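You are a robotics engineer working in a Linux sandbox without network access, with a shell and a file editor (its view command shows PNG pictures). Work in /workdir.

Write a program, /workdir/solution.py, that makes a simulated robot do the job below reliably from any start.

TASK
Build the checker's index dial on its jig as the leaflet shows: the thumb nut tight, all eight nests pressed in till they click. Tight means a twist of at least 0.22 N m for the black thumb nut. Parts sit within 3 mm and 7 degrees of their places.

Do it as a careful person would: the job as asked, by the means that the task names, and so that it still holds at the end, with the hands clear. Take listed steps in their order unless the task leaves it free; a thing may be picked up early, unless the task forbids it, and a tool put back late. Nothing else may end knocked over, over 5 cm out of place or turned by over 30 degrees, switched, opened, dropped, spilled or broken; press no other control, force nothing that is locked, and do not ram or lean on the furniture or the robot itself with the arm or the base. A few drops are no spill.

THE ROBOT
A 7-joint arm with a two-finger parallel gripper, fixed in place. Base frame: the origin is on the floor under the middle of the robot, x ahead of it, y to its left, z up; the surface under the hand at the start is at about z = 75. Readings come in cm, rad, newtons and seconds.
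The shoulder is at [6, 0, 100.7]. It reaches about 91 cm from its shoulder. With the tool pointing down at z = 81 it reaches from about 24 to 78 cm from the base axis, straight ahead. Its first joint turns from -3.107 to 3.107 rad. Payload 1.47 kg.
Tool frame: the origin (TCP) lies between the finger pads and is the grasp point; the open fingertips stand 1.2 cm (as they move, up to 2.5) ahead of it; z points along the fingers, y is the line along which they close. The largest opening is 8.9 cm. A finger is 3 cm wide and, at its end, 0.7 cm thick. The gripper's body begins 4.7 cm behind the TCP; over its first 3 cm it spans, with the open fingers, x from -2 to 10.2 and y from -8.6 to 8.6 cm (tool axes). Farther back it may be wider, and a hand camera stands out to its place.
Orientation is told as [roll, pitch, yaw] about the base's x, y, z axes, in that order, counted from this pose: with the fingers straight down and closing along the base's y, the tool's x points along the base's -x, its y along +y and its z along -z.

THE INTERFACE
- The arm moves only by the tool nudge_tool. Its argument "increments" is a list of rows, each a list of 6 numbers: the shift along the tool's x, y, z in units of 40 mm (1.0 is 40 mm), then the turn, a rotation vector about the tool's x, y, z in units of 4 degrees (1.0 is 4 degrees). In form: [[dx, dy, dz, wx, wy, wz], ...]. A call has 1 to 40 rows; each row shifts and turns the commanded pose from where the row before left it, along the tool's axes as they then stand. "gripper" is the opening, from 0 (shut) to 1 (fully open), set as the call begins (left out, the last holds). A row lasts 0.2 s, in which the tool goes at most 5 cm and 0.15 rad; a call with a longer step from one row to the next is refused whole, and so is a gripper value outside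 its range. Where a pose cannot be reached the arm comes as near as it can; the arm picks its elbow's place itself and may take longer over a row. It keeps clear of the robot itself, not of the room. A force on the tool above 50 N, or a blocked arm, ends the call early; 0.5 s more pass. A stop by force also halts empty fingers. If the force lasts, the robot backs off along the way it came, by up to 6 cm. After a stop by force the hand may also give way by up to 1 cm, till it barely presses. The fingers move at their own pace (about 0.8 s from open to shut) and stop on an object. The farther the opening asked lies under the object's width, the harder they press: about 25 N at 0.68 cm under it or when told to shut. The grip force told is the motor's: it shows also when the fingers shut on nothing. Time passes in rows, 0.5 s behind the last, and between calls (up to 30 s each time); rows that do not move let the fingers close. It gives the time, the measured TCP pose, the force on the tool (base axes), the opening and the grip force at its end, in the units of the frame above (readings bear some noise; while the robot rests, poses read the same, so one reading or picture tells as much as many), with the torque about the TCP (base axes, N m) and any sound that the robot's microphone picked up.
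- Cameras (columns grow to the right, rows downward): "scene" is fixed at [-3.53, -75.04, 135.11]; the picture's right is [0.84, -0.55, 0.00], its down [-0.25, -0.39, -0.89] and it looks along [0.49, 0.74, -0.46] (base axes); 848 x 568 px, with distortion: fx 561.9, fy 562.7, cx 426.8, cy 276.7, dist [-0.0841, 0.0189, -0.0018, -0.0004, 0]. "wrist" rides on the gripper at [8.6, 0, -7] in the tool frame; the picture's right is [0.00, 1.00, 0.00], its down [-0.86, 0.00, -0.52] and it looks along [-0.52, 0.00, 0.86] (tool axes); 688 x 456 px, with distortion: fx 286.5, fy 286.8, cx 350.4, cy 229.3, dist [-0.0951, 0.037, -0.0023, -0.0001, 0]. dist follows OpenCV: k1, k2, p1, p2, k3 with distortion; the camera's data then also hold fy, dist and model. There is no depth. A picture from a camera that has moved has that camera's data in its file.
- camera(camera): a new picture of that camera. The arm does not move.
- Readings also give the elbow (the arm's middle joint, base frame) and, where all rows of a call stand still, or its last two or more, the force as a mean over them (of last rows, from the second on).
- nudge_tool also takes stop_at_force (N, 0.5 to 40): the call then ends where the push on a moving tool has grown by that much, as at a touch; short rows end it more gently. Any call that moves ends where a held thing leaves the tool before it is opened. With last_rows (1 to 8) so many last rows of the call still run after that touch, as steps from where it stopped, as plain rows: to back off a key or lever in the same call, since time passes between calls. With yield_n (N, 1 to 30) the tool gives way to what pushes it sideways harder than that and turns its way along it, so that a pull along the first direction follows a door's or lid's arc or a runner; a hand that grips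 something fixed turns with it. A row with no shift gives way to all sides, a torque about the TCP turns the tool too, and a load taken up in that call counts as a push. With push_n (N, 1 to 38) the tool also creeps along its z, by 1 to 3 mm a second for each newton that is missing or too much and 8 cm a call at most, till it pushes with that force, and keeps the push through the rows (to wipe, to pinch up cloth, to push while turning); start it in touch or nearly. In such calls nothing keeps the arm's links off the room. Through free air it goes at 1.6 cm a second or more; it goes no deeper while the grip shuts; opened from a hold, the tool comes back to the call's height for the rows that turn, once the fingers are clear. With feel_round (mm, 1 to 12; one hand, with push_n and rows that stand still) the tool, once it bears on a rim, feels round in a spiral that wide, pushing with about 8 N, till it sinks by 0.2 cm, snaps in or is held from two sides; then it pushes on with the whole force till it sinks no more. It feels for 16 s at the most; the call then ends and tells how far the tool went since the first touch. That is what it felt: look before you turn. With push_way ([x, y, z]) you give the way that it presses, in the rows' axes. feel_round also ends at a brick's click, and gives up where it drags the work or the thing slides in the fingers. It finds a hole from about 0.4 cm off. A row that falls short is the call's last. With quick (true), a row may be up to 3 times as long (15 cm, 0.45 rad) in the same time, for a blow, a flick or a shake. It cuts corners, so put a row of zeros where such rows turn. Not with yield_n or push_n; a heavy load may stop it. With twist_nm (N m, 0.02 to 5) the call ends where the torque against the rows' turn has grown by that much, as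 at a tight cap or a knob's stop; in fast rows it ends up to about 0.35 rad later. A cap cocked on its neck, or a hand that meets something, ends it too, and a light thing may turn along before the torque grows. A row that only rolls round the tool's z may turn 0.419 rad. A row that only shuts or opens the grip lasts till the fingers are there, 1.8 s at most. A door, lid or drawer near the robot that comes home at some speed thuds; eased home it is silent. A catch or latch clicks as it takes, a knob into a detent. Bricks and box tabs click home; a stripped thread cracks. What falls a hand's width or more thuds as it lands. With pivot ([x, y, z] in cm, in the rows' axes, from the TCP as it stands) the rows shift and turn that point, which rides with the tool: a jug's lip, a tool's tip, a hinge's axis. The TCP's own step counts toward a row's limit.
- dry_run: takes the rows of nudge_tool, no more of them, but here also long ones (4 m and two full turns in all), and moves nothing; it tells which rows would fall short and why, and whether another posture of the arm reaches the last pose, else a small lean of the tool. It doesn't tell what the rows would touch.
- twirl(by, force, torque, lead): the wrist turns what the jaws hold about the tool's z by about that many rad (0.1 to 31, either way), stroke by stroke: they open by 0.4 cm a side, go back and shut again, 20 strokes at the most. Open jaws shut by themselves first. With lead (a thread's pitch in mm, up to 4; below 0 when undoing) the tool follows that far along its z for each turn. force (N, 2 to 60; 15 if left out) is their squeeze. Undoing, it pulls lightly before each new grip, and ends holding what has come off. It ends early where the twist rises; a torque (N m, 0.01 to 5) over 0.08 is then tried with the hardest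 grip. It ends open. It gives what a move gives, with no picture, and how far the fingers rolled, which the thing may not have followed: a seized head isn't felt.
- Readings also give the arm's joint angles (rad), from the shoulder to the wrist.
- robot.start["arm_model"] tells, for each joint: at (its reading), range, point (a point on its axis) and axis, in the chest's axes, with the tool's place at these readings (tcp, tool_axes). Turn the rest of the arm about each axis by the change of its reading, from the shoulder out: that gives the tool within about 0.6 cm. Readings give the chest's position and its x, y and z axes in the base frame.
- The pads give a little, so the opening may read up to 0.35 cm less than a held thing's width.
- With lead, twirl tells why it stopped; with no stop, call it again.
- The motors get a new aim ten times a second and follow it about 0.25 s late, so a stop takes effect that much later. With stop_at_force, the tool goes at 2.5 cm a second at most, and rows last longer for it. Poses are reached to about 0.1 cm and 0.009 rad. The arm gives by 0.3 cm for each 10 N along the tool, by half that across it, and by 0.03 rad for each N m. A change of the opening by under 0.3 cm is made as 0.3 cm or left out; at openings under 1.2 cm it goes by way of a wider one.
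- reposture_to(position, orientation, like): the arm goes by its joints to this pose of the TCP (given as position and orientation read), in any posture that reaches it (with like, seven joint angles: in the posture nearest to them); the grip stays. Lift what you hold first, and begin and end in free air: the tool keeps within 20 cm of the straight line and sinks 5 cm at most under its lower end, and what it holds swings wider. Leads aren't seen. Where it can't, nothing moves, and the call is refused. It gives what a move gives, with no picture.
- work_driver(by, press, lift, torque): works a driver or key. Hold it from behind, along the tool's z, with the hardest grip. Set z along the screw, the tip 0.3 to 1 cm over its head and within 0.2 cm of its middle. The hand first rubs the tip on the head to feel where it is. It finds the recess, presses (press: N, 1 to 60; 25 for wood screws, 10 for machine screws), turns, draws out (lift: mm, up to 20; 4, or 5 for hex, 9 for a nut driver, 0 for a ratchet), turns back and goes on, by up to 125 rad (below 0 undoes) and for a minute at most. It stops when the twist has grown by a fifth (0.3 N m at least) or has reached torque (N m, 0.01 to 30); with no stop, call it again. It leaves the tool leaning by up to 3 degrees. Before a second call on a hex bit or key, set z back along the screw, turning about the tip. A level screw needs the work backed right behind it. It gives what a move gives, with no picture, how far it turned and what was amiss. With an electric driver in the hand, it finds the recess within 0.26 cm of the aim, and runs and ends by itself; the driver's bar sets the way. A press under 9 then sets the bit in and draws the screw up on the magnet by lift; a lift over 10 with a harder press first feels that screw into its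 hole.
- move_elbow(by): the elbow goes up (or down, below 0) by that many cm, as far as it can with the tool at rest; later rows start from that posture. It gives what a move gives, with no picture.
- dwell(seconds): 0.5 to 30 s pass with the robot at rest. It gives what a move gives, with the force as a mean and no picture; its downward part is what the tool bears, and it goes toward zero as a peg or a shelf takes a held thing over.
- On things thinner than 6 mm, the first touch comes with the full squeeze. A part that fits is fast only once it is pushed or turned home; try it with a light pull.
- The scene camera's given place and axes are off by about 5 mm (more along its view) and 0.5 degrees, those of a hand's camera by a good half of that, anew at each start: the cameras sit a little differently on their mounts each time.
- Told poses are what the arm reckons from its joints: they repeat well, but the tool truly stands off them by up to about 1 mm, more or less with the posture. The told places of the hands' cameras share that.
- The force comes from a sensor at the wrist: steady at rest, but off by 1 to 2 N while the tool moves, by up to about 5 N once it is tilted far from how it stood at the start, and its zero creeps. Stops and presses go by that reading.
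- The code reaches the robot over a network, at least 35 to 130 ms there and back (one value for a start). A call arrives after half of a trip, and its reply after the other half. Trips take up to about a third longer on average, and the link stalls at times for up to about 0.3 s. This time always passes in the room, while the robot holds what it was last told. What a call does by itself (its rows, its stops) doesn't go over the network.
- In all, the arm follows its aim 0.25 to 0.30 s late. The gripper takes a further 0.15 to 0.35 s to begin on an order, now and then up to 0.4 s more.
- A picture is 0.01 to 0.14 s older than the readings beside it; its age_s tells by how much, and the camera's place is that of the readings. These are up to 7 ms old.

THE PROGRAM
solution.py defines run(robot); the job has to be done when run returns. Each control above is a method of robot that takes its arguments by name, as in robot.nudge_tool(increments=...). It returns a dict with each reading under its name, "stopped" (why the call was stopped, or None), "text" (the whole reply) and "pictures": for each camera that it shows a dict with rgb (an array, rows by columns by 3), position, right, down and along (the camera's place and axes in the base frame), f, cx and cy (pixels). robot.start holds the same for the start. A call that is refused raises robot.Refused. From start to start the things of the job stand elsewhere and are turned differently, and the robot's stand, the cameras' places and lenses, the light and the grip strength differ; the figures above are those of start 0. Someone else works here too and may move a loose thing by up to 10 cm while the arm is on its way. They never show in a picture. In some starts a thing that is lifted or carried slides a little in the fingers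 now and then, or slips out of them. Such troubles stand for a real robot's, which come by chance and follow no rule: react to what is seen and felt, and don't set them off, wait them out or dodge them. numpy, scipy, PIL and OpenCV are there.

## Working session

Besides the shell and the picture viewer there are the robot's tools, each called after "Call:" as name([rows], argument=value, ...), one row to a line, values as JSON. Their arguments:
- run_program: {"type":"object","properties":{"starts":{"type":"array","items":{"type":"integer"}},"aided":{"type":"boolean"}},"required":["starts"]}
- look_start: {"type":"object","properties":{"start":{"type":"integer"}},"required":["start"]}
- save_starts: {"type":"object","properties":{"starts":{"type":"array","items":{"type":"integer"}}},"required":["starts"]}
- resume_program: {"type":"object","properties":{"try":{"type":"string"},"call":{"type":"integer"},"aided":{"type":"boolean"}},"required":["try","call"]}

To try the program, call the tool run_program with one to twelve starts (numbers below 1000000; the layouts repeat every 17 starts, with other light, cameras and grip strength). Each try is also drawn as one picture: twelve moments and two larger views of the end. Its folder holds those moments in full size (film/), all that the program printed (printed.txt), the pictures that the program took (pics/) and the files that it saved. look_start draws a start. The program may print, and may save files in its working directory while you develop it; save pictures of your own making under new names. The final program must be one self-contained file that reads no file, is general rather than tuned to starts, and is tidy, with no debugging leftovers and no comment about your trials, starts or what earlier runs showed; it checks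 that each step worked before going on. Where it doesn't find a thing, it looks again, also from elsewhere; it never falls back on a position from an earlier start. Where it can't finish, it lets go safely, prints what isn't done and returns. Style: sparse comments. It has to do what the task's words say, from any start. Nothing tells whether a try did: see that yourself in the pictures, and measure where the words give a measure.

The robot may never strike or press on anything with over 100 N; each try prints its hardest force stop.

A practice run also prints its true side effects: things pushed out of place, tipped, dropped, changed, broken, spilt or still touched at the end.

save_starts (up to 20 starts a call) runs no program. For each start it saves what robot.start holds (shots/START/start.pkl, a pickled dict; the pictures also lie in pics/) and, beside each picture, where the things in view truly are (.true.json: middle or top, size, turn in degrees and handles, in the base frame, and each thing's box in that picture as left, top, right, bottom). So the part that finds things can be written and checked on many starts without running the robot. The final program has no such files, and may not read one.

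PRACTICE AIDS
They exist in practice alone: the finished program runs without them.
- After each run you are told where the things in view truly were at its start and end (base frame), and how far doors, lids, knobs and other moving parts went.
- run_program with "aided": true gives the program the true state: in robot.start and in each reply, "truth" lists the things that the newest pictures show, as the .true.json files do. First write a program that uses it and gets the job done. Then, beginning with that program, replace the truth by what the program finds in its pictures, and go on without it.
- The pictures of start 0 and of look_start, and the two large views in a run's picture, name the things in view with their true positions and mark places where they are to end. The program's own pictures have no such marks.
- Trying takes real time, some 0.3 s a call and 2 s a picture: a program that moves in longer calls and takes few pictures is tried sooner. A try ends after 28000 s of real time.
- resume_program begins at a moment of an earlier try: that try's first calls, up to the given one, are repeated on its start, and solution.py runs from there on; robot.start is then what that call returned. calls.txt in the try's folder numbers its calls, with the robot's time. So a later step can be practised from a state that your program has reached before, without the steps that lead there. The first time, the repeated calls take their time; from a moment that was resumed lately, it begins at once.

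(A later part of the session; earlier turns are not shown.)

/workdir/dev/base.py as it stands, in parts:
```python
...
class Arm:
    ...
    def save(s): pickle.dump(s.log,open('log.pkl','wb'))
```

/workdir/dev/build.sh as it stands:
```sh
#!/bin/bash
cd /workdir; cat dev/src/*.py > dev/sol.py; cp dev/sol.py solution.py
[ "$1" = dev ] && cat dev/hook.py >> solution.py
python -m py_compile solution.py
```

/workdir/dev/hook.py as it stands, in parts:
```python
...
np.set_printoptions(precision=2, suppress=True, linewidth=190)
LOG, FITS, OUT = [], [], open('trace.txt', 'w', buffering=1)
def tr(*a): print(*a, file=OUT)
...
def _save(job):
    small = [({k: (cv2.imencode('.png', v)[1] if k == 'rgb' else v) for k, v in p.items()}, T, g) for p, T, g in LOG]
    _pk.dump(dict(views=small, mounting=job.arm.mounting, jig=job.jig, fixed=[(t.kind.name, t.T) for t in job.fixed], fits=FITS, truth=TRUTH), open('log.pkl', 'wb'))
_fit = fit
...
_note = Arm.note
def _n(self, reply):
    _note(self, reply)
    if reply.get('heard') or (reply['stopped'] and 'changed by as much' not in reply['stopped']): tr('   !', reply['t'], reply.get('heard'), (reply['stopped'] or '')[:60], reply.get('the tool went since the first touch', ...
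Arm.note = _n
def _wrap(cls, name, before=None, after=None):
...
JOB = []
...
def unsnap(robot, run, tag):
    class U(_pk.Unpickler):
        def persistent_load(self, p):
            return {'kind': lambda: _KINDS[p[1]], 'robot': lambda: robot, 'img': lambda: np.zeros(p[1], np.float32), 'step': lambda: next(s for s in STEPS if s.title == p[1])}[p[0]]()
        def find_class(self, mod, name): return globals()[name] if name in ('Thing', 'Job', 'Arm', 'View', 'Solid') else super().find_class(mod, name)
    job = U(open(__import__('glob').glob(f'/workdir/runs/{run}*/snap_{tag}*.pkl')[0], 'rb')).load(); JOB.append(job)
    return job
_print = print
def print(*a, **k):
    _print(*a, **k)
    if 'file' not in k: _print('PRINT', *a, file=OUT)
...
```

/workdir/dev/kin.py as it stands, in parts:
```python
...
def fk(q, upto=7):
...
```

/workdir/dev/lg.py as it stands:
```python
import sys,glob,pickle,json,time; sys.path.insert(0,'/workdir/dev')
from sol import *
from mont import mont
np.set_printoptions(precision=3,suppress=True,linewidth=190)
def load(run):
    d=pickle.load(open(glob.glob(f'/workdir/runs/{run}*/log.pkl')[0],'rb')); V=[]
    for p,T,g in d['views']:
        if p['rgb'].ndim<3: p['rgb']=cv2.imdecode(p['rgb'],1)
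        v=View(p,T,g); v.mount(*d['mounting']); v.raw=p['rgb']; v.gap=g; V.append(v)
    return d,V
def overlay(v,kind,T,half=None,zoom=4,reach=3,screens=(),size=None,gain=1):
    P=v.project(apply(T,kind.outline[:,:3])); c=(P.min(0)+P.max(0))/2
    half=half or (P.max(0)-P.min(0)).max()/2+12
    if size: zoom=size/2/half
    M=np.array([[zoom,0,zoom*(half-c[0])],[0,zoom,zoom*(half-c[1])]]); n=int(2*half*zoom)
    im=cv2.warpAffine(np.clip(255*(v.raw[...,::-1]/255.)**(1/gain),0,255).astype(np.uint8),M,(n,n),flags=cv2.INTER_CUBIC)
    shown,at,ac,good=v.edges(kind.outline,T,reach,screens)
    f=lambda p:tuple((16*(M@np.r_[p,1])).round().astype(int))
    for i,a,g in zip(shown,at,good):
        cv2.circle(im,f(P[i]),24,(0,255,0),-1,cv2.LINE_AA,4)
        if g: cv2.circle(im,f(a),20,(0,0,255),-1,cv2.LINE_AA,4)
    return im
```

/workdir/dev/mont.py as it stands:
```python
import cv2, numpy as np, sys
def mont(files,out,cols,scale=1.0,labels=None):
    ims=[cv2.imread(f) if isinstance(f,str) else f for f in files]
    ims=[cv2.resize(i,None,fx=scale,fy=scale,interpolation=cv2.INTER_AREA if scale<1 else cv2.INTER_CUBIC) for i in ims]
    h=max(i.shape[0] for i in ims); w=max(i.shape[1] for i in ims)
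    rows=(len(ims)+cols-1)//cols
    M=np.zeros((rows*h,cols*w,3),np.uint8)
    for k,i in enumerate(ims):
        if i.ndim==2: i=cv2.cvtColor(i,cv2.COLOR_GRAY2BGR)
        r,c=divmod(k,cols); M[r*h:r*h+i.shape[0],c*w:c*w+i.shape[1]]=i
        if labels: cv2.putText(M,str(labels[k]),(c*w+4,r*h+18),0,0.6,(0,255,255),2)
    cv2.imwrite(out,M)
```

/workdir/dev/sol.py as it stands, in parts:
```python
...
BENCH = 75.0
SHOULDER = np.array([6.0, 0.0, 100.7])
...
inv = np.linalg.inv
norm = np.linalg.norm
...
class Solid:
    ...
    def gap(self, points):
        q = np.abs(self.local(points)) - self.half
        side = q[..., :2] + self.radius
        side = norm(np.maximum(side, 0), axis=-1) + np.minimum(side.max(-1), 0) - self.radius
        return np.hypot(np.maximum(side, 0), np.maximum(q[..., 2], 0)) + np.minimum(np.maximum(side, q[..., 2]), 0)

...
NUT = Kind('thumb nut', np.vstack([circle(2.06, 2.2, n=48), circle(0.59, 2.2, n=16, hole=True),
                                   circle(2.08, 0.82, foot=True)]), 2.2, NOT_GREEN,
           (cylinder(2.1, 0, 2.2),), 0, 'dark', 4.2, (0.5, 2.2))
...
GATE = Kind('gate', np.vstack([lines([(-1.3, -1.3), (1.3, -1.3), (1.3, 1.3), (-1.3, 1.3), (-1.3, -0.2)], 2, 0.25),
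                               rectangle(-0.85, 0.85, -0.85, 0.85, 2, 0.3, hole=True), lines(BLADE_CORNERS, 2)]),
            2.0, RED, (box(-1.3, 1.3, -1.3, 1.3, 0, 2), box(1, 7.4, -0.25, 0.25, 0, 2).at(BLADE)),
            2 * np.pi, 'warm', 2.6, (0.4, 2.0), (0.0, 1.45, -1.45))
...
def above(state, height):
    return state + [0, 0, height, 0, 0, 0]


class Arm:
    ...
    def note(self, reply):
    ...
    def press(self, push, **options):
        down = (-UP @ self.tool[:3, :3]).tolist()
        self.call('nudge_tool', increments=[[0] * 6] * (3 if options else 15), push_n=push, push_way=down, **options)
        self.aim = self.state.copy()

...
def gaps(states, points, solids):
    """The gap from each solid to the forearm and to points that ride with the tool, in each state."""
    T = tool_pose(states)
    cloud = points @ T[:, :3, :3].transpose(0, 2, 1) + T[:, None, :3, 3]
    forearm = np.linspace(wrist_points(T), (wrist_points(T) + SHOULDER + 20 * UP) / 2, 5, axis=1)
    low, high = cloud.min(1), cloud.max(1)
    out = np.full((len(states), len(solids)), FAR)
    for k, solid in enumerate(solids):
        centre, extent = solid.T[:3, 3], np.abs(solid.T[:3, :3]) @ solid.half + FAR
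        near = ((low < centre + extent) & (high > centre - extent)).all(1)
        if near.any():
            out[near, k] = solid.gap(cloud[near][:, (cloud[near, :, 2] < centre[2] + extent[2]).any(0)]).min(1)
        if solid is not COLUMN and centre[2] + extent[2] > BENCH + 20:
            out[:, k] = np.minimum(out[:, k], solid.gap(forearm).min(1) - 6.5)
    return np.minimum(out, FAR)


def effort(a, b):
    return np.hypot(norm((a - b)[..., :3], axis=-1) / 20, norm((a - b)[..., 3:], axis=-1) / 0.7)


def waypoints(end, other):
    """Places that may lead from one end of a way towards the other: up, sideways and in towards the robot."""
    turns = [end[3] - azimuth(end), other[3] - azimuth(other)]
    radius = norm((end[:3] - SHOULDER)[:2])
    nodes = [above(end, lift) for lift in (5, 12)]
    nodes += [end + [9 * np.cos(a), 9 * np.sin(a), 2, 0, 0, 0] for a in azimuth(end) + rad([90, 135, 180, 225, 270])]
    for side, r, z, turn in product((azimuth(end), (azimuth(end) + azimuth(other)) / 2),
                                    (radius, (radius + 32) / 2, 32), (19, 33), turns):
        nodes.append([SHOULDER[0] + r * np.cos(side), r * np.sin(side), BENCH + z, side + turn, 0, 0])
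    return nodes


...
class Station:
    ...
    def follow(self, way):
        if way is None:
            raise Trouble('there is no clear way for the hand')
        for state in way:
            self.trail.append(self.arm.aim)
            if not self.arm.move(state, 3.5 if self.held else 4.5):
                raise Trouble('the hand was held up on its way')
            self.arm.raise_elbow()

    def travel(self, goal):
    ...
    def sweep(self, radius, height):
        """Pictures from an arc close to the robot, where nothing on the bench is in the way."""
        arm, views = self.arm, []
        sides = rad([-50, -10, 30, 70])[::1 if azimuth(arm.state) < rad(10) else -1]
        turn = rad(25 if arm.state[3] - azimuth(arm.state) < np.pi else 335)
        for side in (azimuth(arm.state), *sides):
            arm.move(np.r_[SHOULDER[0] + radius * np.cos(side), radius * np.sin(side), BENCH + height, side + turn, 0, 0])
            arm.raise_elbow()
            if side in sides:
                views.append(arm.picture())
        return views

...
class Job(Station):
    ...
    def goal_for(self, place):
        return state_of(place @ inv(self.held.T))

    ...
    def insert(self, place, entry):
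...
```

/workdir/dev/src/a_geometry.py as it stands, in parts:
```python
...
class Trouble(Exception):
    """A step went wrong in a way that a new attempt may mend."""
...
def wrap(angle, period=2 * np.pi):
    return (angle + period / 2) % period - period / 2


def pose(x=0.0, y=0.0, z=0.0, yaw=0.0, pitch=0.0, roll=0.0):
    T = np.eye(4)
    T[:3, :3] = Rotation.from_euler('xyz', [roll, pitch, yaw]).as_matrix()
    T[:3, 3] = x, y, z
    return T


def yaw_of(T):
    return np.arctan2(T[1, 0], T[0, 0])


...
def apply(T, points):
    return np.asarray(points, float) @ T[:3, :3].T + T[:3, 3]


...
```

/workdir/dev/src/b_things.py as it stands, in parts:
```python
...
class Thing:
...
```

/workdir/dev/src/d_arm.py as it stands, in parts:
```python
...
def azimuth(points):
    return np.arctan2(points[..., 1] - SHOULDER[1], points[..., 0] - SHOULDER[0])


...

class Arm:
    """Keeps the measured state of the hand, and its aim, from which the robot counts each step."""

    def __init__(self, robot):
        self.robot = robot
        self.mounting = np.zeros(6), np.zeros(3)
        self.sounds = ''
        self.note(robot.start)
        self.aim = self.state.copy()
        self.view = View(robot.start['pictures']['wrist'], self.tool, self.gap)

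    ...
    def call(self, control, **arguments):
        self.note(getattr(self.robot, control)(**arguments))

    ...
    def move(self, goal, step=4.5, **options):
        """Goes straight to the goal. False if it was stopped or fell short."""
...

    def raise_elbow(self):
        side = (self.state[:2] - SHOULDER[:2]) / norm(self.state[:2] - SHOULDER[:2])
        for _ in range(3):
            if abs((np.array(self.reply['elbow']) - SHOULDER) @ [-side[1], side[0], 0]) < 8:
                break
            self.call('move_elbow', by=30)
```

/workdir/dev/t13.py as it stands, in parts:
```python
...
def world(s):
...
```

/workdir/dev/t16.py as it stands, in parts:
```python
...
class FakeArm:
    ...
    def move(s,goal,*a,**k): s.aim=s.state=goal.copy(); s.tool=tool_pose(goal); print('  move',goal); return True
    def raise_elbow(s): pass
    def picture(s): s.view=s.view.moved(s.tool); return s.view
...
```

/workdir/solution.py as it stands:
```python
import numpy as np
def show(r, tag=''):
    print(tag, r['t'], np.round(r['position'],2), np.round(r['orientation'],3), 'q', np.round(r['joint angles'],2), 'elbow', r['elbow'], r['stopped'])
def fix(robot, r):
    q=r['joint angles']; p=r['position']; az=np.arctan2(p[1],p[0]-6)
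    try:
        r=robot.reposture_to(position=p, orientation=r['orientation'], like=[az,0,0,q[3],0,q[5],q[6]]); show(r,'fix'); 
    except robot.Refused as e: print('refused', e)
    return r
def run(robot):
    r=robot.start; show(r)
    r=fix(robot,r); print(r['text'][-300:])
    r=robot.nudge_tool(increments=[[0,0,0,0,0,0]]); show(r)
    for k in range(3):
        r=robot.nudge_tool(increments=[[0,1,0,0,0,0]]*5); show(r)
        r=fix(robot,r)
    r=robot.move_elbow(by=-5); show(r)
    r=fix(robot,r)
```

```bash
cd /workdir && cat > dev/ed.py <<'E'
def sub(f, old, new, n=1):
    p=f'/workdir/dev/src/{f}.py' if '/' not in f else f; s=open(p).read()
    assert s.count(old)>=1, ('missing', f, old[:60])
    assert n==0 or s.count(old)==n, ('count', s.count(old), old[:60])
    open(p,'w').write(s.replace(old,new))
def between(f, a, b, new):
    p=f'/workdir/dev/src/{f}.py' if '/' not in f else f; s=open(p).read()
    i=s.index(a); j=s.index(b,i) if b else len(s)
    open(p,'w').write(s[:i]+new+s[j:])
E
python - <<'E'
import sys; sys.path.insert(0,'/workdir/dev')
from ed import *
between('d_arm','    def raise_elbow(self):','\n\n# ---' if '\n\n# ---' in open('/workdir/dev/src/d_arm.py').read()[100:] else None,'''    def glide(self, goal, step=4.5):
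        """A long move in stages, between which the drifting elbow is brought back."""
        for state in np.linspace(self.aim, goal, int(effort(self.aim, goal)) + 2)[1:]:
            if not self.move(state, step):
                return False
            self.straighten()
        return True

    def straighten(self):
        """Brings the elbow into the arm's upright plane, in steps so small that the tool hardly stirs."""
        for _ in range(5):
            joints = np.array(self.reply['joint angles'])
            if abs(joints[2]) < 0.2:
                return
            third, marks = joints[2] - np.clip(joints[2], -0.35, 0.35), self.tool_marks(joints)
            like = least_squares(lambda q: np.r_[self.tool_marks(q) - marks, 20 * (q[2] - third)], joints).x
            try:
                self.call('reposture_to', position=self.aim[:3].tolist(), like=like.tolist(),
                          orientation=wrap(self.aim[:2:-1]).tolist())
            except self.robot.Refused:
                return

    def tool_marks(self, joints):
        """Where three points that ride with the tool are at these joint angles."""
        model = self.model
        marks = model['tcp'] + 15 * np.array(model['tool_axes'])
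        for point, axis, turn in list(zip(model['point'], model['axis'], joints - model['at']))[::-1]:
            marks = Rotation.from_rotvec(turn * np.array(axis)).apply(marks - point) + point
        return marks.ravel()


''')
sub('d_arm','''        self.robot = robot
''','''        self.robot = robot
        self.model = robot.start['arm_model']
''')
sub('d_arm','''class Arm:''','''def effort(a, b):
    return np.hypot(norm((a - b)[..., :3], axis=-1) / 20, norm((a - b)[..., 3:], axis=-1) / 0.7)


class Arm:''')
between('e_planning','def effort(a, b):','def waypoints','')
sub('e_planning','solid.gap(forearm).min(1) - 6.5','solid.gap(forearm).min(1) - (10 if solid.half[2] > 40 else 6.5)')
sub('f_station','''            if not self.arm.move(state, 3.5 if self.held else 4.5):
                raise Trouble('the hand was held up on its way')
            self.arm.raise_elbow()
''','''            if not self.arm.glide(state, 3.5 if self.held else 4.5):
                raise Trouble('the hand was held up on its way')
''')
sub('f_station','''        for side in (azimuth(arm.state), *sides):
            arm.move(np.r_[SHOULDER[0] + radius * np.cos(side), radius * np.sin(side), BENCH + height, side + turn, 0, 0])
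            arm.raise_elbow()
''','''        arm.straighten()
        for side in (azimuth(arm.state), *sides):
            x, y = SHOULDER[:2] + radius * np.array([np.cos(side), np.sin(side)])
            arm.glide(np.r_[x, y, BENCH + height, side + turn, 0, 0])
''')
sub('/workdir/dev/hook.py','''    _note(self, reply)
''','''    _note(self, reply)
    JOINTS.append((reply['t'], *reply['joint angles'], *self.state, *reply['ft_force'], self.gap))
''')
sub('/workdir/dev/hook.py','LOG, FITS, OUT = [], [],','JOINTS, LOG, FITS, OUT = [], [], [],')
sub('/workdir/dev/hook.py','fits=FITS,','fits=FITS, joints=JOINTS,')
sub('/workdir/dev/hook.py','''.load(); JOB.append(job)
''','''.load(); JOB.append(job)
    job.arm.model = _pk.load(open('/workdir/shots/0/start.pkl', 'rb'))['arm_model']
''')
sub('/workdir/dev/t16.py','    def raise_elbow(s): pass','    glide=move\n    def straighten(s): pass')
E
dev/build.sh dev; sed -n '/def glide/,$p' dev/src/d_arm.py | tail -12; python dev/t13.py; for r in 016 017; do grep -B12 -H 'slipped out\|could not be lifted' runs/$r*/trace.txt | grep 'PRINT' | cut -c1-150; done; sed -n '/== thumb nut/,$p' runs/017_start17/trace.txt | head -24 | cut -c1-200; grep -h -A12 '== thumb nut' runs/017_start2[89]/trace.txt | cut -c1-200
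```

```text
            except self.robot.Refused:
                return

    def tool_marks(self, joints):
        """Where three points that ride with the tool are at these joint angles."""
        model = self.model
        marks = model['tcp'] + 15 * np.array(model['tool_axes'])
        for point, axis, turn in list(zip(model['point'], model['axis'], joints - model['at']))[::-1]:
            marks = Rotation.from_rotvec(turn * np.array(axis)).apply(marks - point) + point
        return marks.ravel()


0 thru 3.4, hub 2.8, dowe 7.3, dowe 7.5, dial 3.5, clam 3.7, thum 2.4, nest 5.9, nest 6.9, nest 7.0, nest 6.5, nest 6.4, nest 6.5, nest 6.5, nest 7.6, gate 7.4/16 2
1 thru 3.4, hub 2.8, dowe 8.0, dowe 8.2/-8, dial 3.6, clam 3.5, thum 2.4, nest 5.9, nest 6.8, nest 7.0, nest 6.5, nest 6.4, nest 6.5, nest 6.5, nest 7.6, gate inf 2
2 thru 3.5, hub 2.9, dowe 8.7/-8, dowe 8.9/-8, dial 3.6, clam 3.5, thum 2.4, nest 5.9, nest 6.9, nest 7.0, nest 6.5, nest 6.4, nest 6.5, nest 6.5, nest 7.5, gate 3.3 2
3 thru 3.4, hub 3.0, dowe 7.4, dowe 7.4, dial 3.7, clam 3.5, thum 2.3, nest 5.9, nest 6.9, nest 7.0, nest 6.5, nest 6.4, nest 6.5, nest 6.5, nest 7.6, gate 7.6/-8 2
4 thru 3.7, hub 2.8, dowe 7.2, dowe 7.2, dial 3.5, clam 3.5, thum 2.4, nest 5.9, nest 6.9, nest 7.0, nest 6.4, nest 6.4, nest 6.5, nest 6.5, nest 7.6, gate 3.4 2
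5 thru 4.5, hub 2.9, dowe 7.3, dowe 7.9, dial 3.7, clam 3.5, thum 2.4, nest 5.9, nest 6.9, nest 7.0, nest 6.5, nest 6.4, nest 6.5, nest 6.5, nest 7.5, gate 6.0/-8 2
6 thru 3.6, hub 3.0, dowe 7.3, dowe 7.2, dial 3.5, clam 3.5, thum 2.4, nest 5.9, nest 6.9, nest 7.0, nest 6.4, nest 6.5, nest 6.5, nest 6.5, nest 7.6, gate 4.0 2
7 thru 3.5, hub 2.9, dowe 7.6, dowe 7.6, dial 3.6, clam 3.5, thum 4.0/8, nest 5.9, nest 7.0, nest 7.0, nest 6.5, nest 6.4, nest 6.5, nest 6.5, nest 7.6, gate 3.3 2
8 thru 3.5, hub 2.8, dowe 7.3, dowe 7.2, dial 3.6, clam 3.5, thum 2.4, nest 5.9, nest 6.9, nest 7.0, nest 6.5, nest 6.4, nest 6.5, nest 6.5, nest 7.6, gate 3.6 2
9 thru 4.7, hub 2.8, dowe 7.5, dowe 8.3/-8, dial 3.6, clam 3.5, thum 2.6, nest 5.9, nest 6.9, nest 6.9, nest 6.5, nest 6.4, nest 6.5, nest 6.5, nest 7.6, gate 5.8/-8 2
10 thru 3.6, hub 3.2, dowe 7.6, dowe 8.7/-8, dial 3.7, clam 3.5, thum 2.4, nest 5.9, nest 6.9, nest 7.0, nest 6.5, nest 6.4, nest 6.5, nest 6.5, nest 7.5, gate 4.7 2
11 thru 3.5, hub 2.9, dowe 7.7, dowe 8.5/-8, dial 3.7, clam 4.8/8, thum 2.4, nest 5.9, nest 6.9, nest 7.0, nest 6.5, nest 6.5, nest 6.5, nest 6.5, nest 7.6, gate 7.8/8 2
12 thru 3.4, hub 2.8, dowe 7.5, dowe 8.3/-8, dial 3.6, clam 3.5, thum 2.3, nest 6.0, nest 6.9, nest 6.9, nest 6.5, nest 6.4, nest 6.5, nest 6.5, nest 7.6, gate 11.9/16 2
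13 thru 3.5, hub 2.8, dowe 7.3, dowe 7.2, dial 3.6, clam 4.8/8, thum 2.4, nest 5.9, nest 6.9, nest 6.9, nest 6.5, nest 6.4, nest 6.5, nest 6.5, nest 7.6, gate 3.3 2
14 thru 3.5, hub 2.9, dowe 8.0, dowe 8.7/-8, dial 3.5, clam 3.5, thum 2.4, nest 6.0, nest 7.0, nest 7.1, nest 6.5, nest 6.4, nest 6.5, nest 6.5, nest 7.6, gate 3.8 2
15 thru 3.7, hub 3.0, dowe 7.2, dowe 7.2, dial 3.6, clam 14.9/32, thum 4.0/8, nest 5.9, nest 6.9, nest 7.0, nest 6.5, nest 6.4, nest 6.5, nest 6.5, nest 7.6, gate 5.2/8 2
16 thru 3.4, hub 3.1, dowe 7.3, dowe 7.5, dial 3.6, clam 3.5, thum 2.4, nest 6.0, nest 6.8, nest 7.0, nest 6.5, nest 6.4, nest 6.5, nest 6.5, nest 7.6, gate 5.6/8 2
runs/016_start23/trace.txt:PRINT clamp ring on the dial: the part could not be lifted
runs/016_start24/trace.txt:PRINT thrust ring on the spindle: the part could not be lifted
runs/017_start24/trace.txt-PRINT hub on the key: the fingers met something
runs/017_start24/trace.txt:PRINT hub on the key: the part could not be lifted
runs/017_start29/trace.txt:PRINT clamp ring on the dial: the part could not be lifted
== thumb nut tight t=283.9
  pick [-39.43  10.6    0.  ] turn [223.   0.]
   fit sight #37 thumb nut 0.94 [0.05 0.02 0.  ] [0. 0. 0.]
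   fit sight #37 thumb nut 0.94 [ 0.03 -0.06  0.  ] [0. 0. 0.]
   fit pick #38 thumb nut 0.99 [-0.07 -0.    0.  ] [0. 0. 0.]
  held [-0.05  0.    2.85] 4.2
   hand #39 0.87 kept [-0.05  0.03  0.  ] [0. 0. 0.] err [ 0.12 -0.   -0.06] tilt 0
   ! 342.1 None the grip shut on nothing  7.33 gap 0.0
   ! 344.2 None the jaws are shut, and hold nothing  0.0 gap 0.0
   ! 346.3 None the jaws are shut, and hold nothing  0.0 gap 0.0
   ! 348.4 None the jaws are shut, and hold nothing  0.0 gap 0.0
   ! 350.5 None the jaws are shut, and hold nothing  0.0 gap 0.0
   ! 352.6 None the jaws are shut, and hold nothing  0.0 gap 0.0
   ! 354.7 None the jaws are shut, and hold nothing  0.0 gap 0.0
   ! 356.9 None the jaws are shut, and hold nothing  0.0 gap 0.0
PRINT thumb nut tight: the nut does not come tight
  PUT BACK 356.9 None 0.0
survey 45 [('gate', 60.8, -31.9), ('dowel', 45.6, -18.9), ('nest', 32.0, -31.6), ('nest', 26.9, -21.1), ('nest', 27.0, -15.9), ('nest', 26.8, -26.3), ('nest', 32.2, -21.2), ('nest', 32.3, -16.0), ('ne
== thumb nut tight t=389.0
PRINT thumb nut tight: the part is not in sight
  PUT BACK 389.0 None 8.83
survey 50 [('gate', 60.8, -31.9), ('dowel', 45.6, -18.9), ('nest', 26.8, -21.1), ('nest', 26.9, -15.9), ('nest', 32.2, -21.2), ('nest', 32.3, -16.1), ('nest', 32.1, -31.7), ('nest', 32.1, -26.4), ('ne
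== thumb nut tight t=419.5
PRINT thumb nut tight: the part is not in sight
== thumb nut tight t=310.3
  pick [-40.64 -12.94   0.  ] turn [213.   0.]
   fit sight #39 thumb nut 0.97 [-0.01 -0.12  0.  ] [0. 0. 0.]
   fit sight #39 thumb nut 0.96 [ 0.04 -0.05  0.  ] [0. 0. 0.]
   fit pick #40 thumb nut 0.88 [0.03 0.04 0.  ] [0. 0. 0.]
  held [-0.02  0.    2.85] 4.12
   hand #41 0.84 SLID [-0.17  0.04  0.12] [-0.1 -0.  -0. ] err [ 0.15 -0.11 -0.12] tilt 0
   ! 480.0 None the twist at the wrist rose to the torque asked for  8.412 gap 6.08
   ! 493.2 None the twist at the wrist rose to the torque asked for  0.017 gap 6.08
  release None [-0.4, -0.1, 0.5]
   fit confirm #42 thumb nut 0.73 [-0.03 -0.01 -0.02] [0. 0. 0.]
   fit follow_dial #42 dial 0.91 [-0.01  0.04  0.  ] [0.  0.  0.2]
== nest 1 clicked in t=495.6
--
== thumb nut tight t=374.3
  pick [-37.43  -0.94   0.  ] turn [227.   0.]
   fit sight #52 thumb nut 0.97 [ 0.03 -0.02  0.  ] [0. 0. 0.]
   fit sight #52 thumb nut 0.96 [ 0.14 -0.02  0.  ] [0. 0. 0.]
   fit pick #53 thumb nut 0.97 [0.08 0.06 0.  ] [0. 0. 0.]
  held [-0.11  0.    2.9 ] 4.21
   hand #54 0.81 kept [-0.07  0.06  0.08] [-0. -0.  0.] err [ 0.13 -0.   -0.1 ] tilt 0
   ! 542.8 None the twist at the wrist rose to the torque asked for  8.412 gap 6.19
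   ! 555.5 None the twist at the wrist rose to the torque asked for  0.017 gap 6.08
  release None [-0.1, -0.1, 0.5]
   fit confirm #55 thumb nut 0.74 [-0.04 -0.04 -0.09] [0. 0. 0.]
   fit follow_dial #55 dial 0.94 [-0.02  0.06  0.  ] [0.  0.  0.1]
== nest 1 clicked in t=557.9
```

```bash
cd /workdir/dev && python - <<'E'
from kin import *
np.set_printoptions(precision=2,suppress=True)
q=np.array([2.34,-0.66,-2.33,1.34,-0.47,1.34,-1.77]); T,p=fk(q); print(T[:3,3]); print(p)
pole=np.array([61.1,-24.4]); print(np.linalg.norm(p[:,:2]-pole,axis=1))
from t13 import *
import os; os.chdir('/workdir')
E
cd /workdir; python - <<'E'
import sys; sys.path.insert(0,'dev')
from t13 import *
for s in (0,1,3,5,9,11,12,14,15,16):
    jig,things,fixed=world(s)
    g=[t for t in things if t.kind is GATE][0]; pole=apply(jig,[28.2,16.3,0])
    print(s,(inv(jig)@g.T)[:2,3], 'yaw',np.degrees(yaw_of(inv(jig)@g.T)).round(), 'gate r',norm(g.T[:2,3]-SHOULDER[:2]).round(1),'az',np.degrees(azimuth(g.T[:3,3])).round(), 'pole r',norm(pole[:2]-SHOULDER[:2]).round(1), np.degrees(azimuth(pole)).round())
E
grep -A3 '== gate' runs/01[67]_start18/trace.txt
```

```text
[ 65.73 -15.31  95.77]
[[  6.     0.   100.7 ]
 [  6.     0.   100.7 ]
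 [ 18.5  -12.91 123.85]
 [ 23.22 -12.32 121.63]
 [ 58.17 -15.49 120.46]
 [ 58.17 -15.49 120.46]
 [ 65.75 -15.38 110.75]]
[60.26 60.26 44.13 39.76  9.38  9.38 10.15]
0 [41.1 20.9] yaw 114.0 gate r 63.3 az -30.0 pole r 53.5 -21.0
1 [13.7 13.7] yaw 52.0 gate r 59.5 az 40.0 pole r 65.0 27.0
3 [39.6 20.1] yaw -126.0 gate r 64.3 az -23.0 pole r 56.9 -14.0
5 [36.   9.6] yaw -4.0 gate r 60.8 az -38.0 pole r 62.2 -28.0
9 [37.   8.9] yaw 119.0 gate r 61.0 az -39.0 pole r 62.4 -28.0
11 [13.8 15.9] yaw -127.0 gate r 73.2 az 33.0 pole r 77.9 22.0
12 [43.9 15.4] yaw -18.0 gate r 74.8 az 16.0 pole r 69.7 28.0
14 [38.5  8.9] yaw 103.0 gate r 59.0 az -36.0 pole r 60.3 -24.0
15 [40.8  9.5] yaw -112.0 gate r 72.6 az 19.0 pole r 74.4 30.0
16 [40.  10.7] yaw 79.0 gate r 71.2 az -46.0 pole r 67.8 -35.0
runs/017_start18/trace.txt:== gate on the post t=843.2
runs/017_start18/trace.txt-  pick [13.72 13.73  0.  ] turn [147.   0.]
runs/017_start18/trace.txt-   fit sight #74 gate 0.89 [-0.04 -0.02  0.  ] [ 0.   0.  -0.3]
runs/017_start18/trace.txt-   fit sight #74 gate 0.89 [-0.04 -0.02  0.  ] [ 0.   0.  -0.3]Traceback (most recent call last):
  File "<stdin>", line 5, in <module>
  File "/workdir/dev/t13.py", line 4, in <module>
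    J=pickle.load(open('dev/J.pkl','rb')); ALL=pickle.load(open('dev/ALL.pkl','rb'))
                  ~~~~^^^^^^^^^^^^^^^^^^
FileNotFoundError: [Errno 2] No such file or directory: 'dev/J.pkl'
```

```bash
cd /workdir && python - <<'E'
import sys; sys.path.insert(0,'/workdir/dev')
from ed import *
sub('e_planning','(10 if solid.half[2] > 40 else 6.5)','9.5')
E
awk '$2>283 && $2<345 {printf "%s %s %s | ", $1,$2,$4} END{print ""}' runs/017_start17/calls.txt; ls runs/017_start17/snap*; python - <<'E'
import sys; sys.path.insert(0,'/workdir/dev')
from lg import *
d,V=load('017_start17'); print(d['truth'][39][:2]); print(d['jig'])
E
```

```text
144 283.9 nudge_tool | 145 283.9 camera | 146 285.2 nudge_tool | 147 288.2 nudge_tool | 148 290.2 nudge_tool | 149 290.2 camera | 150 291.1 nudge_tool | 151 294.9 nudge_tool | 152 296.1 nudge_tool | 153 296.2 camera | 154 298.0 nudge_tool | 155 299.2 nudge_tool | 156 303.0 nudge_tool | 157 303.1 camera | 158 304.3 nudge_tool | 159 307.2 nudge_tool | 160 342.1 twirl | 161 344.2 twirl | 
runs/017_start17/snap_0_47.pkl
runs/017_start17/snap_1_115.pkl
runs/017_start17/snap_2_151.pkl
runs/017_start17/snap_3_180.pkl
runs/017_start17/snap_4_211.pkl
runs/017_start17/snap_5_247.pkl
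runs/017_start17/snap_6_284.pkl
runs/017_start17/snap_6_389.pkl
runs/017_start17/snap_6_420.pkl
runs/017_start17/snap_6_446.pkl
runs/017_start17/snap_6_468.pkl
runs/017_start17/snap_6_491.pkl
[{'name': 'bronze thrust ring', 'centre': [39.8, 8.9, 77.5], 'size': [5.4, 5.4, 1.0], 'yaw': -61.0, 'tilt': 0, 'foot_top_z': [77.0, 78.0]}, {'name': 'dial hub', 'centre': [39.8, 9.0, 79.2], 'size': [5.6, 5.6, 2.4], 'yaw': 91.0, 'tilt': 0, 'foot_top_z': [78.0, 80.4]}]
[[ 0.001  1.     0.    39.795]
 [-1.     0.001  0.     9.007]
 [ 0.     0.     1.    75.   ]
 [ 0.     0.     0.     1.   ]]
```

```bash
cd /workdir && dev/build.sh dev && cat >> solution.py <<'E'
def run(robot):
    job = unsnap(robot, '017_start17', '6_284'); arm = job.arm
    arm.note(robot.start); arm.aim = arm.state.copy()
    job.held = Thing(NUT, pose(-0.1, 0, 2.85) @ pose(roll=np.pi))
    job.held.T[:3, :3] = inv(arm.tool)[:3, :3]
    def nut():
        t = [t for t in robot.camera(camera='wrist')['truth'] if 'nut' in t['name']][0]
        return t['centre'], t['tilt'], t['yaw']
    def st(tag): print(tag, (arm.state - goal)[:3], np.degrees(arm.state[3] - goal[3]).round(), arm.reply['ft_force'], arm.reply['wrist_torque'], arm.gap, (arm.reply['stopped'] or '')[:40])
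    goal = job.goal_for(job.jig @ pose(z=8.6)); ax = arm.tool[:3, 0]
    print(goal, ax, nut(), np.degrees(goal[3] - azimuth(goal)))
    for dx in (-0.3, -0.2, -0.1, 0, 0.1):
        g = goal + np.r_[dx * ax, 0, 0, 0]
        arm.move(above(g, 1.5), 2)
        arm.move(above(g, 0.3), 0.06, stop_at_force=4); st(f'touch {dx}')
        arm.press(8); st('  push'); print('   ', nut())
        arm.move(above(arm.aim, 1.5), 0.1, stop_at_force=5); st('  up')
E
```

```text
(no output)
```

Call:
resume_program(try="017_start17", call=157, aided=true)

```text
start 17: the program ran to its end; ended at 351 s after 26 calls; force stops 0; side effects: id knob is still touched; picture: runs/021_start17/film.png
truly, at the start (base frame, cm): bronze thrust ring middle [27.2, -2.9, 75.5], turned -61.0 degrees; dial hub middle [27.3, 12.1, 76.2], turned 32.0 degrees; index dial middle [31.8, 33.0, 76.1], turned -91.0 degrees; steel clamp ring middle [44.5, 21.8, 75.5], turned 93.0 degrees; steel dowel middle [44.5, -17.0, 77.4], turned -58.0 degrees; steel dowel middle [46.8, -20.7, 77.4], turned -58.0 degrees; yellow reject gate middle [58.6, -33.9, 76.0], turned 24.0 degrees; red nest middle [26.9, -15.9, 76.3], turned -91.0 degrees; red nest middle [26.8, -21.1, 76.3], turned -91.0 degrees; red nest middle [26.7, -26.3, 76.3], turned -91.0 degrees; red nest middle [26.6, -31.5, 76.3], turned -91.0 degrees; red nest middle [32.3, -16.0, 76.3], turned -91.0 degrees; red nest middle [32.2, -21.2, 76.3], turned -91.0 degrees; red nest middle [32.1, -26.4, 76.3], turned -91.0 degrees; red nest middle [32.0, -31.6, 76.3], turned -91.0 degrees; black thumb nut middle [50.4, 48.5, 76.1], turned 122.0 degrees
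truly, at the end (base frame, cm): index dial middle [39.8, 9.1, 81.5], turned -89.0 degrees; steel clamp ring middle [39.8, 9.0, 83.1], turned 92.0 degrees; yellow reject gate middle [58.6, -33.9, 76.0], turned 24.0 degrees; red nest middle [26.9, -15.9, 76.3], turned -91.0 degrees; red nest middle [26.8, -21.1, 76.3], turned -91.0 degrees; red nest middle [26.7, -26.3, 76.3], turned -91.0 degrees; red nest middle [26.6, -31.5, 76.3], turned -91.0 degrees; red nest middle [32.3, -16.0, 76.3], turned -91.0 degrees; red nest middle [32.2, -21.2, 76.3], turned -91.0 degrees; red nest middle [32.1, -26.4, 76.3], turned -91.0 degrees; red nest middle [32.0, -31.6, 76.3], turned -91.0 degrees; black thumb nut middle [39.8, 9.0, 85.5], turned 34.0 degrees; leaflet middle [60.1, 21.4, 88.3], turned -91.0 degrees; dowel holder middle [45.6, -18.9, 75.9], turned -58.0 degrees; nest tray middle [29.5, -23.8, 75.7], turned -91.0 degrees; optical thread checker cord middle [70.9, -6.8, 76.0]
[39.9   9.   86.45  3.14  0.   -0.  ] [0. 1. 0.] ([40.0, 9.1, 91.7], 0, 122.0) 165.1669993479881
touch -0.3 [ 0.01 -0.27  0.83] 0.0 [-0.1, 0.3, 0.7] [-0.07, 0.02, 0.0] 4.2 stopped in row 14: the force on the tool
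  push [ 0.12 -0.21  0.81] 0.0 [-2.6, -0.9, 8.3] [-0.02, 0.12, 0.01] 4.2 
    ([40.0, 8.8, 85.5], 0, 33.0)
  up [ 0.09 -0.22  0.81] 0.0 [-0.1, 0.2, 0.9] [-0.07, 0.0, -0.01] 4.2 stopped in row 3: the force on the tool 
touch -0.2 [-0.12 -0.26  0.83] -0.0 [-0.1, 0.3, 0.5] [-0.07, 0.02, -0.01] 4.2 stopped in row 13: the force on the tool
  push [-0.12  0.02  0.72] -0.0 [-2.0, 6.3, 7.5] [-0.03, 0.06, -0.02] 4.16 
    ([39.8, 9.0, 85.5], 0, 33.0)
  up [-0.12  0.02  0.73] 0.0 [-0.5, 4.1, 0.4] [-0.06, -0.01, -0.02] 4.16 stopped in row 2: the force on the tool 
touch -0.1 [-0.04 -0.27  0.83] -0.0 [-0.3, 0.3, 0.9] [-0.04, 0.01, -0.01] 4.16 stopped in row 16: the force on the tool
  push [ 0.03 -0.26  0.83] -0.0 [-0.9, -0.5, 7.8] [-0.03, 0.05, 0.0] 4.16 
    ([40.0, 8.7, 85.5], 0, 33.0)
  up [ 0.   -0.27  0.83] -0.0 [-0.1, -0.2, 0.8] [-0.01, 0.04, -0.01] 4.16 stopped in row 2: the force on the tool 
touch 0 [-0.12  0.02  0.75] 0.0 [-0.5, 1.9, 0.5] [-0.05, 0.02, -0.01] 4.16 stopped in row 14: the force on the tool
  push [-0.12  0.02  0.74] 0.0 [-3.6, 0.2, 7.3] [-0.06, 0.07, 0.0] 4.16 
    ([39.8, 9.0, 85.5], 0, 34.0)
  up [-0.12  0.02  0.75] 0.0 [-0.1, 0.6, 0.8] [-0.03, -0.02, 0.0] 4.16 stopped in row 2: the force on the tool 
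touch 0.1 [-0.05  0.05  0.84] 0.0 [-0.8, -0.4, 0.2] [-0.04, -0.01, -0.01] 4.16 stopped in row 13: the force on the tool
  push [-0.07  0.02  0.72] 0.0 [-7.3, -1.7, 8.9] [-0.01, 0.09, -0.04] 4.16 
    ([39.8, 9.0, 85.5], 0, 35.0)
  up [-0.07  0.02  0.73] 0.0 [-2.3, -2.0, 1.8] [-0.04, 0.03, -0.01] 4.16 stopped in row 3: the force on the tool
```

```bash
cd /workdir && dev/build.sh dev && cat >> solution.py <<'E'
def run(robot):
    job = unsnap(robot, '017_start17', '6_284'); arm = job.arm
    arm.note(robot.start); arm.aim = arm.state.copy()
    def nut():
        t = [t for t in robot.camera(camera='wrist')['truth'] if 'nut' in t['name']][0]
        return t['centre'], t['tilt'], t['yaw']
    def st(tag): print(tag, round(arm.reply['t']), (arm.state - goal)[:3], np.degrees(arm.state[3:] - goal[3:]).round(1), arm.reply['ft_force'], arm.gap, (arm.reply['stopped'] or '')[:60])
    goal = np.r_[39.795, 9.0, 86.45, arm.aim[3], 0, 0]; ax = arm.tool[:3, 0]
    print(goal, ax, nut(), np.degrees(goal[3] - azimuth(goal)))
    for how, dx, dy in (('feel', 0, 0), ('feel', .12, 0), ('feel', 0, -.2), ('feel', -.2, .2), ('yield', 0, 0), ('yield', .12, 0), ('yield', 0, -.2)):
        g = goal + np.r_[dx, dy, 0, 0, 0, 0]
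        arm.move(above(g, 1.5), 2)
        arm.move(above(g, 0.3), 0.06, stop_at_force=4); st(f'{how} {dx} {dy}')
        if how == 'feel': arm.press(10, feel_round=3)
        else:
            arm.call('nudge_tool', increments=[[0] * 6] * 20, push_n=12, yield_n=1.5); arm.aim = arm.state.copy()
        st('  push')
        arm.move(above(arm.aim, 1.5), 0.3)
E
```

```text
(no output)
```

Call:
resume_program(try="017_start17", call=157, aided=true)

```text
start 17: the program ran to its end; ended at 412 s after 29 calls; force stops 0; side effects: id knob is still touched; picture: runs/022_start17/film.png
truly, at the start (base frame, cm): bronze thrust ring middle [27.2, -2.9, 75.5], turned -61.0 degrees; dial hub middle [27.3, 12.1, 76.2], turned 32.0 degrees; index dial middle [31.8, 33.0, 76.1], turned -91.0 degrees; steel clamp ring middle [44.5, 21.8, 75.5], turned 93.0 degrees; steel dowel middle [44.5, -17.0, 77.4], turned -58.0 degrees; steel dowel middle [46.8, -20.7, 77.4], turned -58.0 degrees; yellow reject gate middle [58.6, -33.9, 76.0], turned 24.0 degrees; red nest middle [26.9, -15.9, 76.3], turned -91.0 degrees; red nest middle [26.8, -21.1, 76.3], turned -91.0 degrees; red nest middle [26.7, -26.3, 76.3], turned -91.0 degrees; red nest middle [26.6, -31.5, 76.3], turned -91.0 degrees; red nest middle [32.3, -16.0, 76.3], turned -91.0 degrees; red nest middle [32.2, -21.2, 76.3], turned -91.0 degrees; red nest middle [32.1, -26.4, 76.3], turned -91.0 degrees; red nest middle [32.0, -31.6, 76.3], turned -91.0 degrees; black thumb nut middle [50.4, 48.5, 76.1], turned 122.0 degrees
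truly, at the end (base frame, cm): index dial middle [39.8, 9.1, 81.5], turned -89.0 degrees; steel clamp ring middle [39.8, 9.0, 83.1], turned 92.0 degrees; steel dowel middle [39.8, 10.9, 79.9], turned -45.0 degrees; yellow reject gate middle [58.6, -33.9, 76.0], turned 24.0 degrees; red nest middle [26.9, -15.9, 76.3], turned -91.0 degrees; red nest middle [26.8, -21.1, 76.3], turned -91.0 degrees; red nest middle [26.7, -26.3, 76.3], turned -91.0 degrees; red nest middle [26.6, -31.5, 76.3], turned -91.0 degrees; red nest middle [32.3, -16.0, 76.3], turned -91.0 degrees; red nest middle [32.2, -21.2, 76.3], turned -91.0 degrees; red nest middle [32.1, -26.4, 76.3], turned -91.0 degrees; red nest middle [32.0, -31.6, 76.3], turned -91.0 degrees; black thumb nut middle [39.5, 8.9, 86.3], turned 135.0 degrees; leaflet middle [60.1, 21.4, 88.3], turned -91.0 degrees; dowel holder middle [45.6, -18.9, 75.9], turned -58.0 degrees; nest tray middle [29.5, -23.8, 75.7], turned -91.0 degrees
[39.8   9.   86.45  4.71  0.    0.  ] [0. 1. 0.] ([40.0, 9.1, 91.7], 0, 122.0) 255.0759089059113
feel 0 0 308 [-0.02  0.03  0.73] [0.1 0.  0.3] [0.2, 0.4, 0.6] 4.2 stopped in row 14: the force on the tool changed by as much 
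  push 320 [-0.01  0.06  0.59] [0.3 0.4 0.5] [0.2, 0.5, 0.4] 4.16 stopped in row 3: it sank and bears again, or is held from t
feel 0.12 0 327 [-0.02 -0.03  0.62] [-0.2 -0.1  0.1] [-1.3, 2.4, -0.8] 4.16 stopped in row 15: the force on the tool changed by as much 
  push 338 [ 0.   -0.01  0.46] [-0.7  0.7 -0.2] [-0.7, 0.8, -0.2] 4.16 stopped in row 3: it sank and bears again, or is held from t
feel 0 -0.2 345 [-0.01 -0.11  0.5 ] [0. 0. 0.] [0.9, 2.1, 0.8] 4.16 stopped in row 20: the force on the tool changed by as much 
  push 362 [-0.02 -0.08  0.17] [-4.   0.2  0.5] [2.6, -0.3, 6.9] 4.08 
feel -0.2 0.2 369 [-0.36  0.17  0.27] [-0.2  0.  -0.2] [-0.3, 0.4, 0.9] 4.08 stopped in row 18: the force on the tool changed by as much 
  push 375 [0.02 0.02 0.15] [-3.1  0.  -0.7] [-0.4, 0.1, 1.2] 4.05 stopped in row 3: it sank and bears again, or is held from t
yield 0 0 383 [-0.02  0.    0.18] [0.1 0.1 0. ] [-0.7, 0.9, -0.3] 4.05 stopped in row 21: the force on the tool changed by as much 
  push 388 [-0.02  0.01  0.16] [0.  0.1 0.4] [-0.1, 0.7, 12.1] 4.05 
yield 0.12 0 394 [-0.01 -0.01  0.19] [ 0.   0.  -0.3] [0.0, 1.2, 0.7] 4.05 stopped in row 17: the force on the tool changed by as much 
  push 399 [-0.01  0.    0.18] [-0.1 -0.1 -0.1] [-0.1, -0.5, 11.5] 4.05 
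yield 0 -0.2 405 [ 0.   -0.09  0.24] [ 0.   0.  -0.1] [1.2, 2.4, 0.1] 4.05 stopped in row 17: the force on the tool changed by as much 
  push 410 [ 0.   -0.09  0.22] [-0.1  0.2 -0.1] [-0.6, -0.8, 11.4] 4.05
```

```bash
cd /workdir && python - <<'E'
from PIL import Image
im=Image.open('runs/022_start17/film.png'); im.crop((0,600,1280,1000)).save('dev/a.png')
E
```

```text
(no output)
```

View /workdir/dev/a.png

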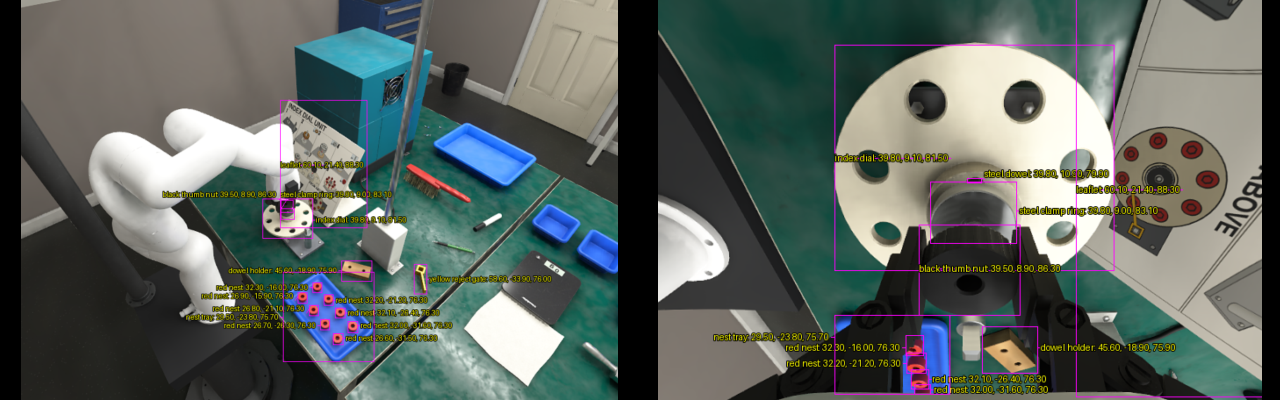

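```bash
cd /workdir && dev/build.sh dev && cat >> solution.py <<'E'
def run(robot):
    job = unsnap(robot, '017_start17', '6_284'); arm = job.arm
    arm.note(robot.start); arm.aim = arm.state.copy()
    def nut():
        t = [t for t in robot.camera(camera='wrist')['truth'] if 'nut' in t['name']][0]
        return t['centre'], t['tilt'], t['yaw']
    def st(tag): print(tag, round(arm.reply['t']), (arm.state - goal)[:3], np.degrees(arm.state[3:] - goal[3:]).round(1), arm.reply['ft_force'], arm.reply['wrist_torque'][2], arm.gap, (arm.reply['stopped'] or '')[8:30], nut())
    goal = np.r_[39.795, 9.0, 86.45, arm.aim[3], 0, 0]; ax = arm.tool[:3, 0]
    def turn(rows, way, push):
        arm.call('nudge_tool', increments=[[0, 0, 0, 0, 0, way * 2.0]] * rows, push_n=push); arm.aim = arm.state.copy()
    for dx, dy in ((0, -0.12), (0.2, 0), (0, 0)):
        g = goal + np.r_[dx, dy, 0, 0, 0, 0]
        arm.move(above(g, 1.5), 2)
        arm.move(above(g, 0.3), 0.06, stop_at_force=4); st(f'{dx} {dy}')
        turn(25, 1, 5); st('  turned')
        arm.move(above(arm.aim, 0.15), 0.1); st('  eased')
        arm.move(above(arm.aim, 0.4), 0.05, stop_at_force=4); st('  pulled')
        turn(27, -1, 2); st('  undone')
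        arm.move(above(arm.aim, 0.15), 0.1)
        arm.move(above(arm.aim, 1), 0.1, stop_at_force=5); st('  off')
E
```

```text
(no output)
```

Call:
resume_program(try="017_start17", call=157, aided=true)

```text
start 17: the program ran to its end; ended at 372 s after 42 calls; force stops 0; side effects: id knob is still touched; picture: runs/023_start17/film.png
truly, at the start (base frame, cm): bronze thrust ring middle [27.2, -2.9, 75.5], turned -61.0 degrees; dial hub middle [27.3, 12.1, 76.2], turned 32.0 degrees; index dial middle [31.8, 33.0, 76.1], turned -91.0 degrees; steel clamp ring middle [44.5, 21.8, 75.5], turned 93.0 degrees; steel dowel middle [44.5, -17.0, 77.4], turned -58.0 degrees; steel dowel middle [46.8, -20.7, 77.4], turned -58.0 degrees; yellow reject gate middle [58.6, -33.9, 76.0], turned 24.0 degrees; red nest middle [26.9, -15.9, 76.3], turned -91.0 degrees; red nest middle [26.8, -21.1, 76.3], turned -91.0 degrees; red nest middle [26.7, -26.3, 76.3], turned -91.0 degrees; red nest middle [26.6, -31.5, 76.3], turned -91.0 degrees; red nest middle [32.3, -16.0, 76.3], turned -91.0 degrees; red nest middle [32.2, -21.2, 76.3], turned -91.0 degrees; red nest middle [32.1, -26.4, 76.3], turned -91.0 degrees; red nest middle [32.0, -31.6, 76.3], turned -91.0 degrees; black thumb nut middle [50.4, 48.5, 76.1], turned 122.0 degrees
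truly, at the end (base frame, cm): index dial middle [39.8, 9.1, 81.5], turned -89.0 degrees; steel clamp ring middle [39.8, 9.0, 83.1], turned 92.0 degrees; steel dowel middle [39.8, 10.9, 79.9], turned -45.0 degrees; yellow reject gate middle [58.6, -33.9, 76.0], turned 24.0 degrees; red nest middle [26.9, -15.9, 76.3], turned -91.0 degrees; red nest middle [26.8, -21.1, 76.3], turned -91.0 degrees; red nest middle [26.7, -26.3, 76.3], turned -91.0 degrees; red nest middle [26.6, -31.5, 76.3], turned -91.0 degrees; red nest middle [32.3, -16.0, 76.3], turned -91.0 degrees; red nest middle [32.2, -21.2, 76.3], turned -91.0 degrees; red nest middle [32.1, -26.4, 76.3], turned -91.0 degrees; red nest middle [32.0, -31.6, 76.3], turned -91.0 degrees; black thumb nut middle [39.8, 9.0, 86.6], turned 136.0 degrees; leaflet middle [60.1, 21.4, 88.3], turned -91.0 degrees; dowel holder middle [45.6, -18.9, 75.9], turned -58.0 degrees; nest tray middle [29.5, -23.8, 75.7], turned -91.0 degrees
0 -0.12 308 [-0.02  0.    0.74] [0.1 0.  0.3] [-0.4, 2.5, 0.6] 0.0 4.2 in row 14: the force o ([39.8, 9.0, 85.5], 0, 123.0)
  turned 314 [0.   0.01 0.66] [-199.9    0.     0.2] [-2.4, 4.5, 5.1] 0.04 4.2  ([39.8, 9.0, 85.4], 0, -77.0)
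  eased 315 [0.   0.01 0.66] [-199.9    0.     0.1] [-1.5, 4.5, 2.9] -0.02 4.2  ([39.8, 9.0, 85.4], 0, -77.0)
  pulled 316 [-0.01  0.01  0.67] [-200.     0.     0.1] [-0.2, 1.2, 0.7] 0.01 4.2 in row 4: the force on ([39.8, 9.0, 85.4], 0, -77.0)
  undone 322 [-0.01  0.    0.76] [16.   0.1  0.1] [0.1, 0.7, 0.3] -0.01 4.2  ([39.8, 9.0, 85.5], 0, 139.0)
  off 327 [-0.11 -0.12  1.82] [15.9  0.1  0.1] [0.0, 0.4, 0.0] -0.01 4.2  ([39.7, 9.0, 86.5], 2, 136.0)
0.2 0 331 [ 0.   -0.06  0.77] [ 0.3  0.  -0.3] [-2.0, 2.4, -1.6] -0.03 4.2 in row 11: the force o ([39.8, 9.0, 85.5], 0, 120.0)
  turned 336 [0.03 0.1  0.66] [-199.8    0.1    0.1] [-5.4, 2.5, 4.0] 0.01 4.2  ([39.8, 9.0, 85.4], 0, -79.0)
  eased 338 [0.05 0.1  0.66] [-199.7    0.1    0.2] [-4.9, 3.1, 2.0] -0.04 4.2  ([39.8, 9.0, 85.4], 0, -79.0)
  pulled 339 [0.03 0.1  0.66] [-199.7    0.1    0.2] [-2.7, 1.7, 1.0] -0.01 4.2 in row 5: the force on ([39.8, 9.0, 85.4], 0, -79.0)
  undone 345 [ 0.07 -0.02  0.74] [16.2 -0.4 -0.4] [-4.4, 0.2, 1.6] -0.02 4.2  ([39.8, 9.0, 85.5], 0, 136.0)
  off 349 [ 0.23 -0.09  1.87] [16.1 -0.1  0. ] [-0.2, 0.1, -0.1] -0.01 4.2  ([40.0, 9.0, 86.6], 0, 136.0)
0 0 354 [-0.01 -0.04  0.74] [0.2 0.  0. ] [-0.1, 0.3, 0.0] 0.0 4.2 in row 13: the force o ([39.8, 9.0, 85.5], 0, 120.0)
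  turned 360 [0.02 0.09 0.68] [-199.7    0.     0. ] [-3.4, 1.4, 3.5] 0.02 4.2  ([39.8, 9.0, 85.4], 0, -79.0)
  eased 361 [0.02 0.09 0.68] [-199.7    0.     0. ] [-2.7, 1.7, 1.1] -0.01 4.2  ([39.8, 9.0, 85.4], 0, -79.0)
  pulled 362 [0.02 0.09 0.68] [-199.8    0.     0. ] [-1.0, 0.3, 0.3] 0.01 4.2 in row 5: the force on ([39.8, 9.0, 85.4], 0, -79.0)
  undone 368 [ 0.02 -0.02  0.79] [15.9  0.3  0.3] [-1.1, -0.3, 0.7] -0.02 4.2  ([39.8, 9.0, 85.5], 0, 136.0)
  off 372 [ 0.02 -0.02  1.86] [15.8  0.3  0.3] [-0.5, 0.2, 0.2] -0.01 4.2  ([39.8, 9.0, 86.6], 0, 136.0)
```

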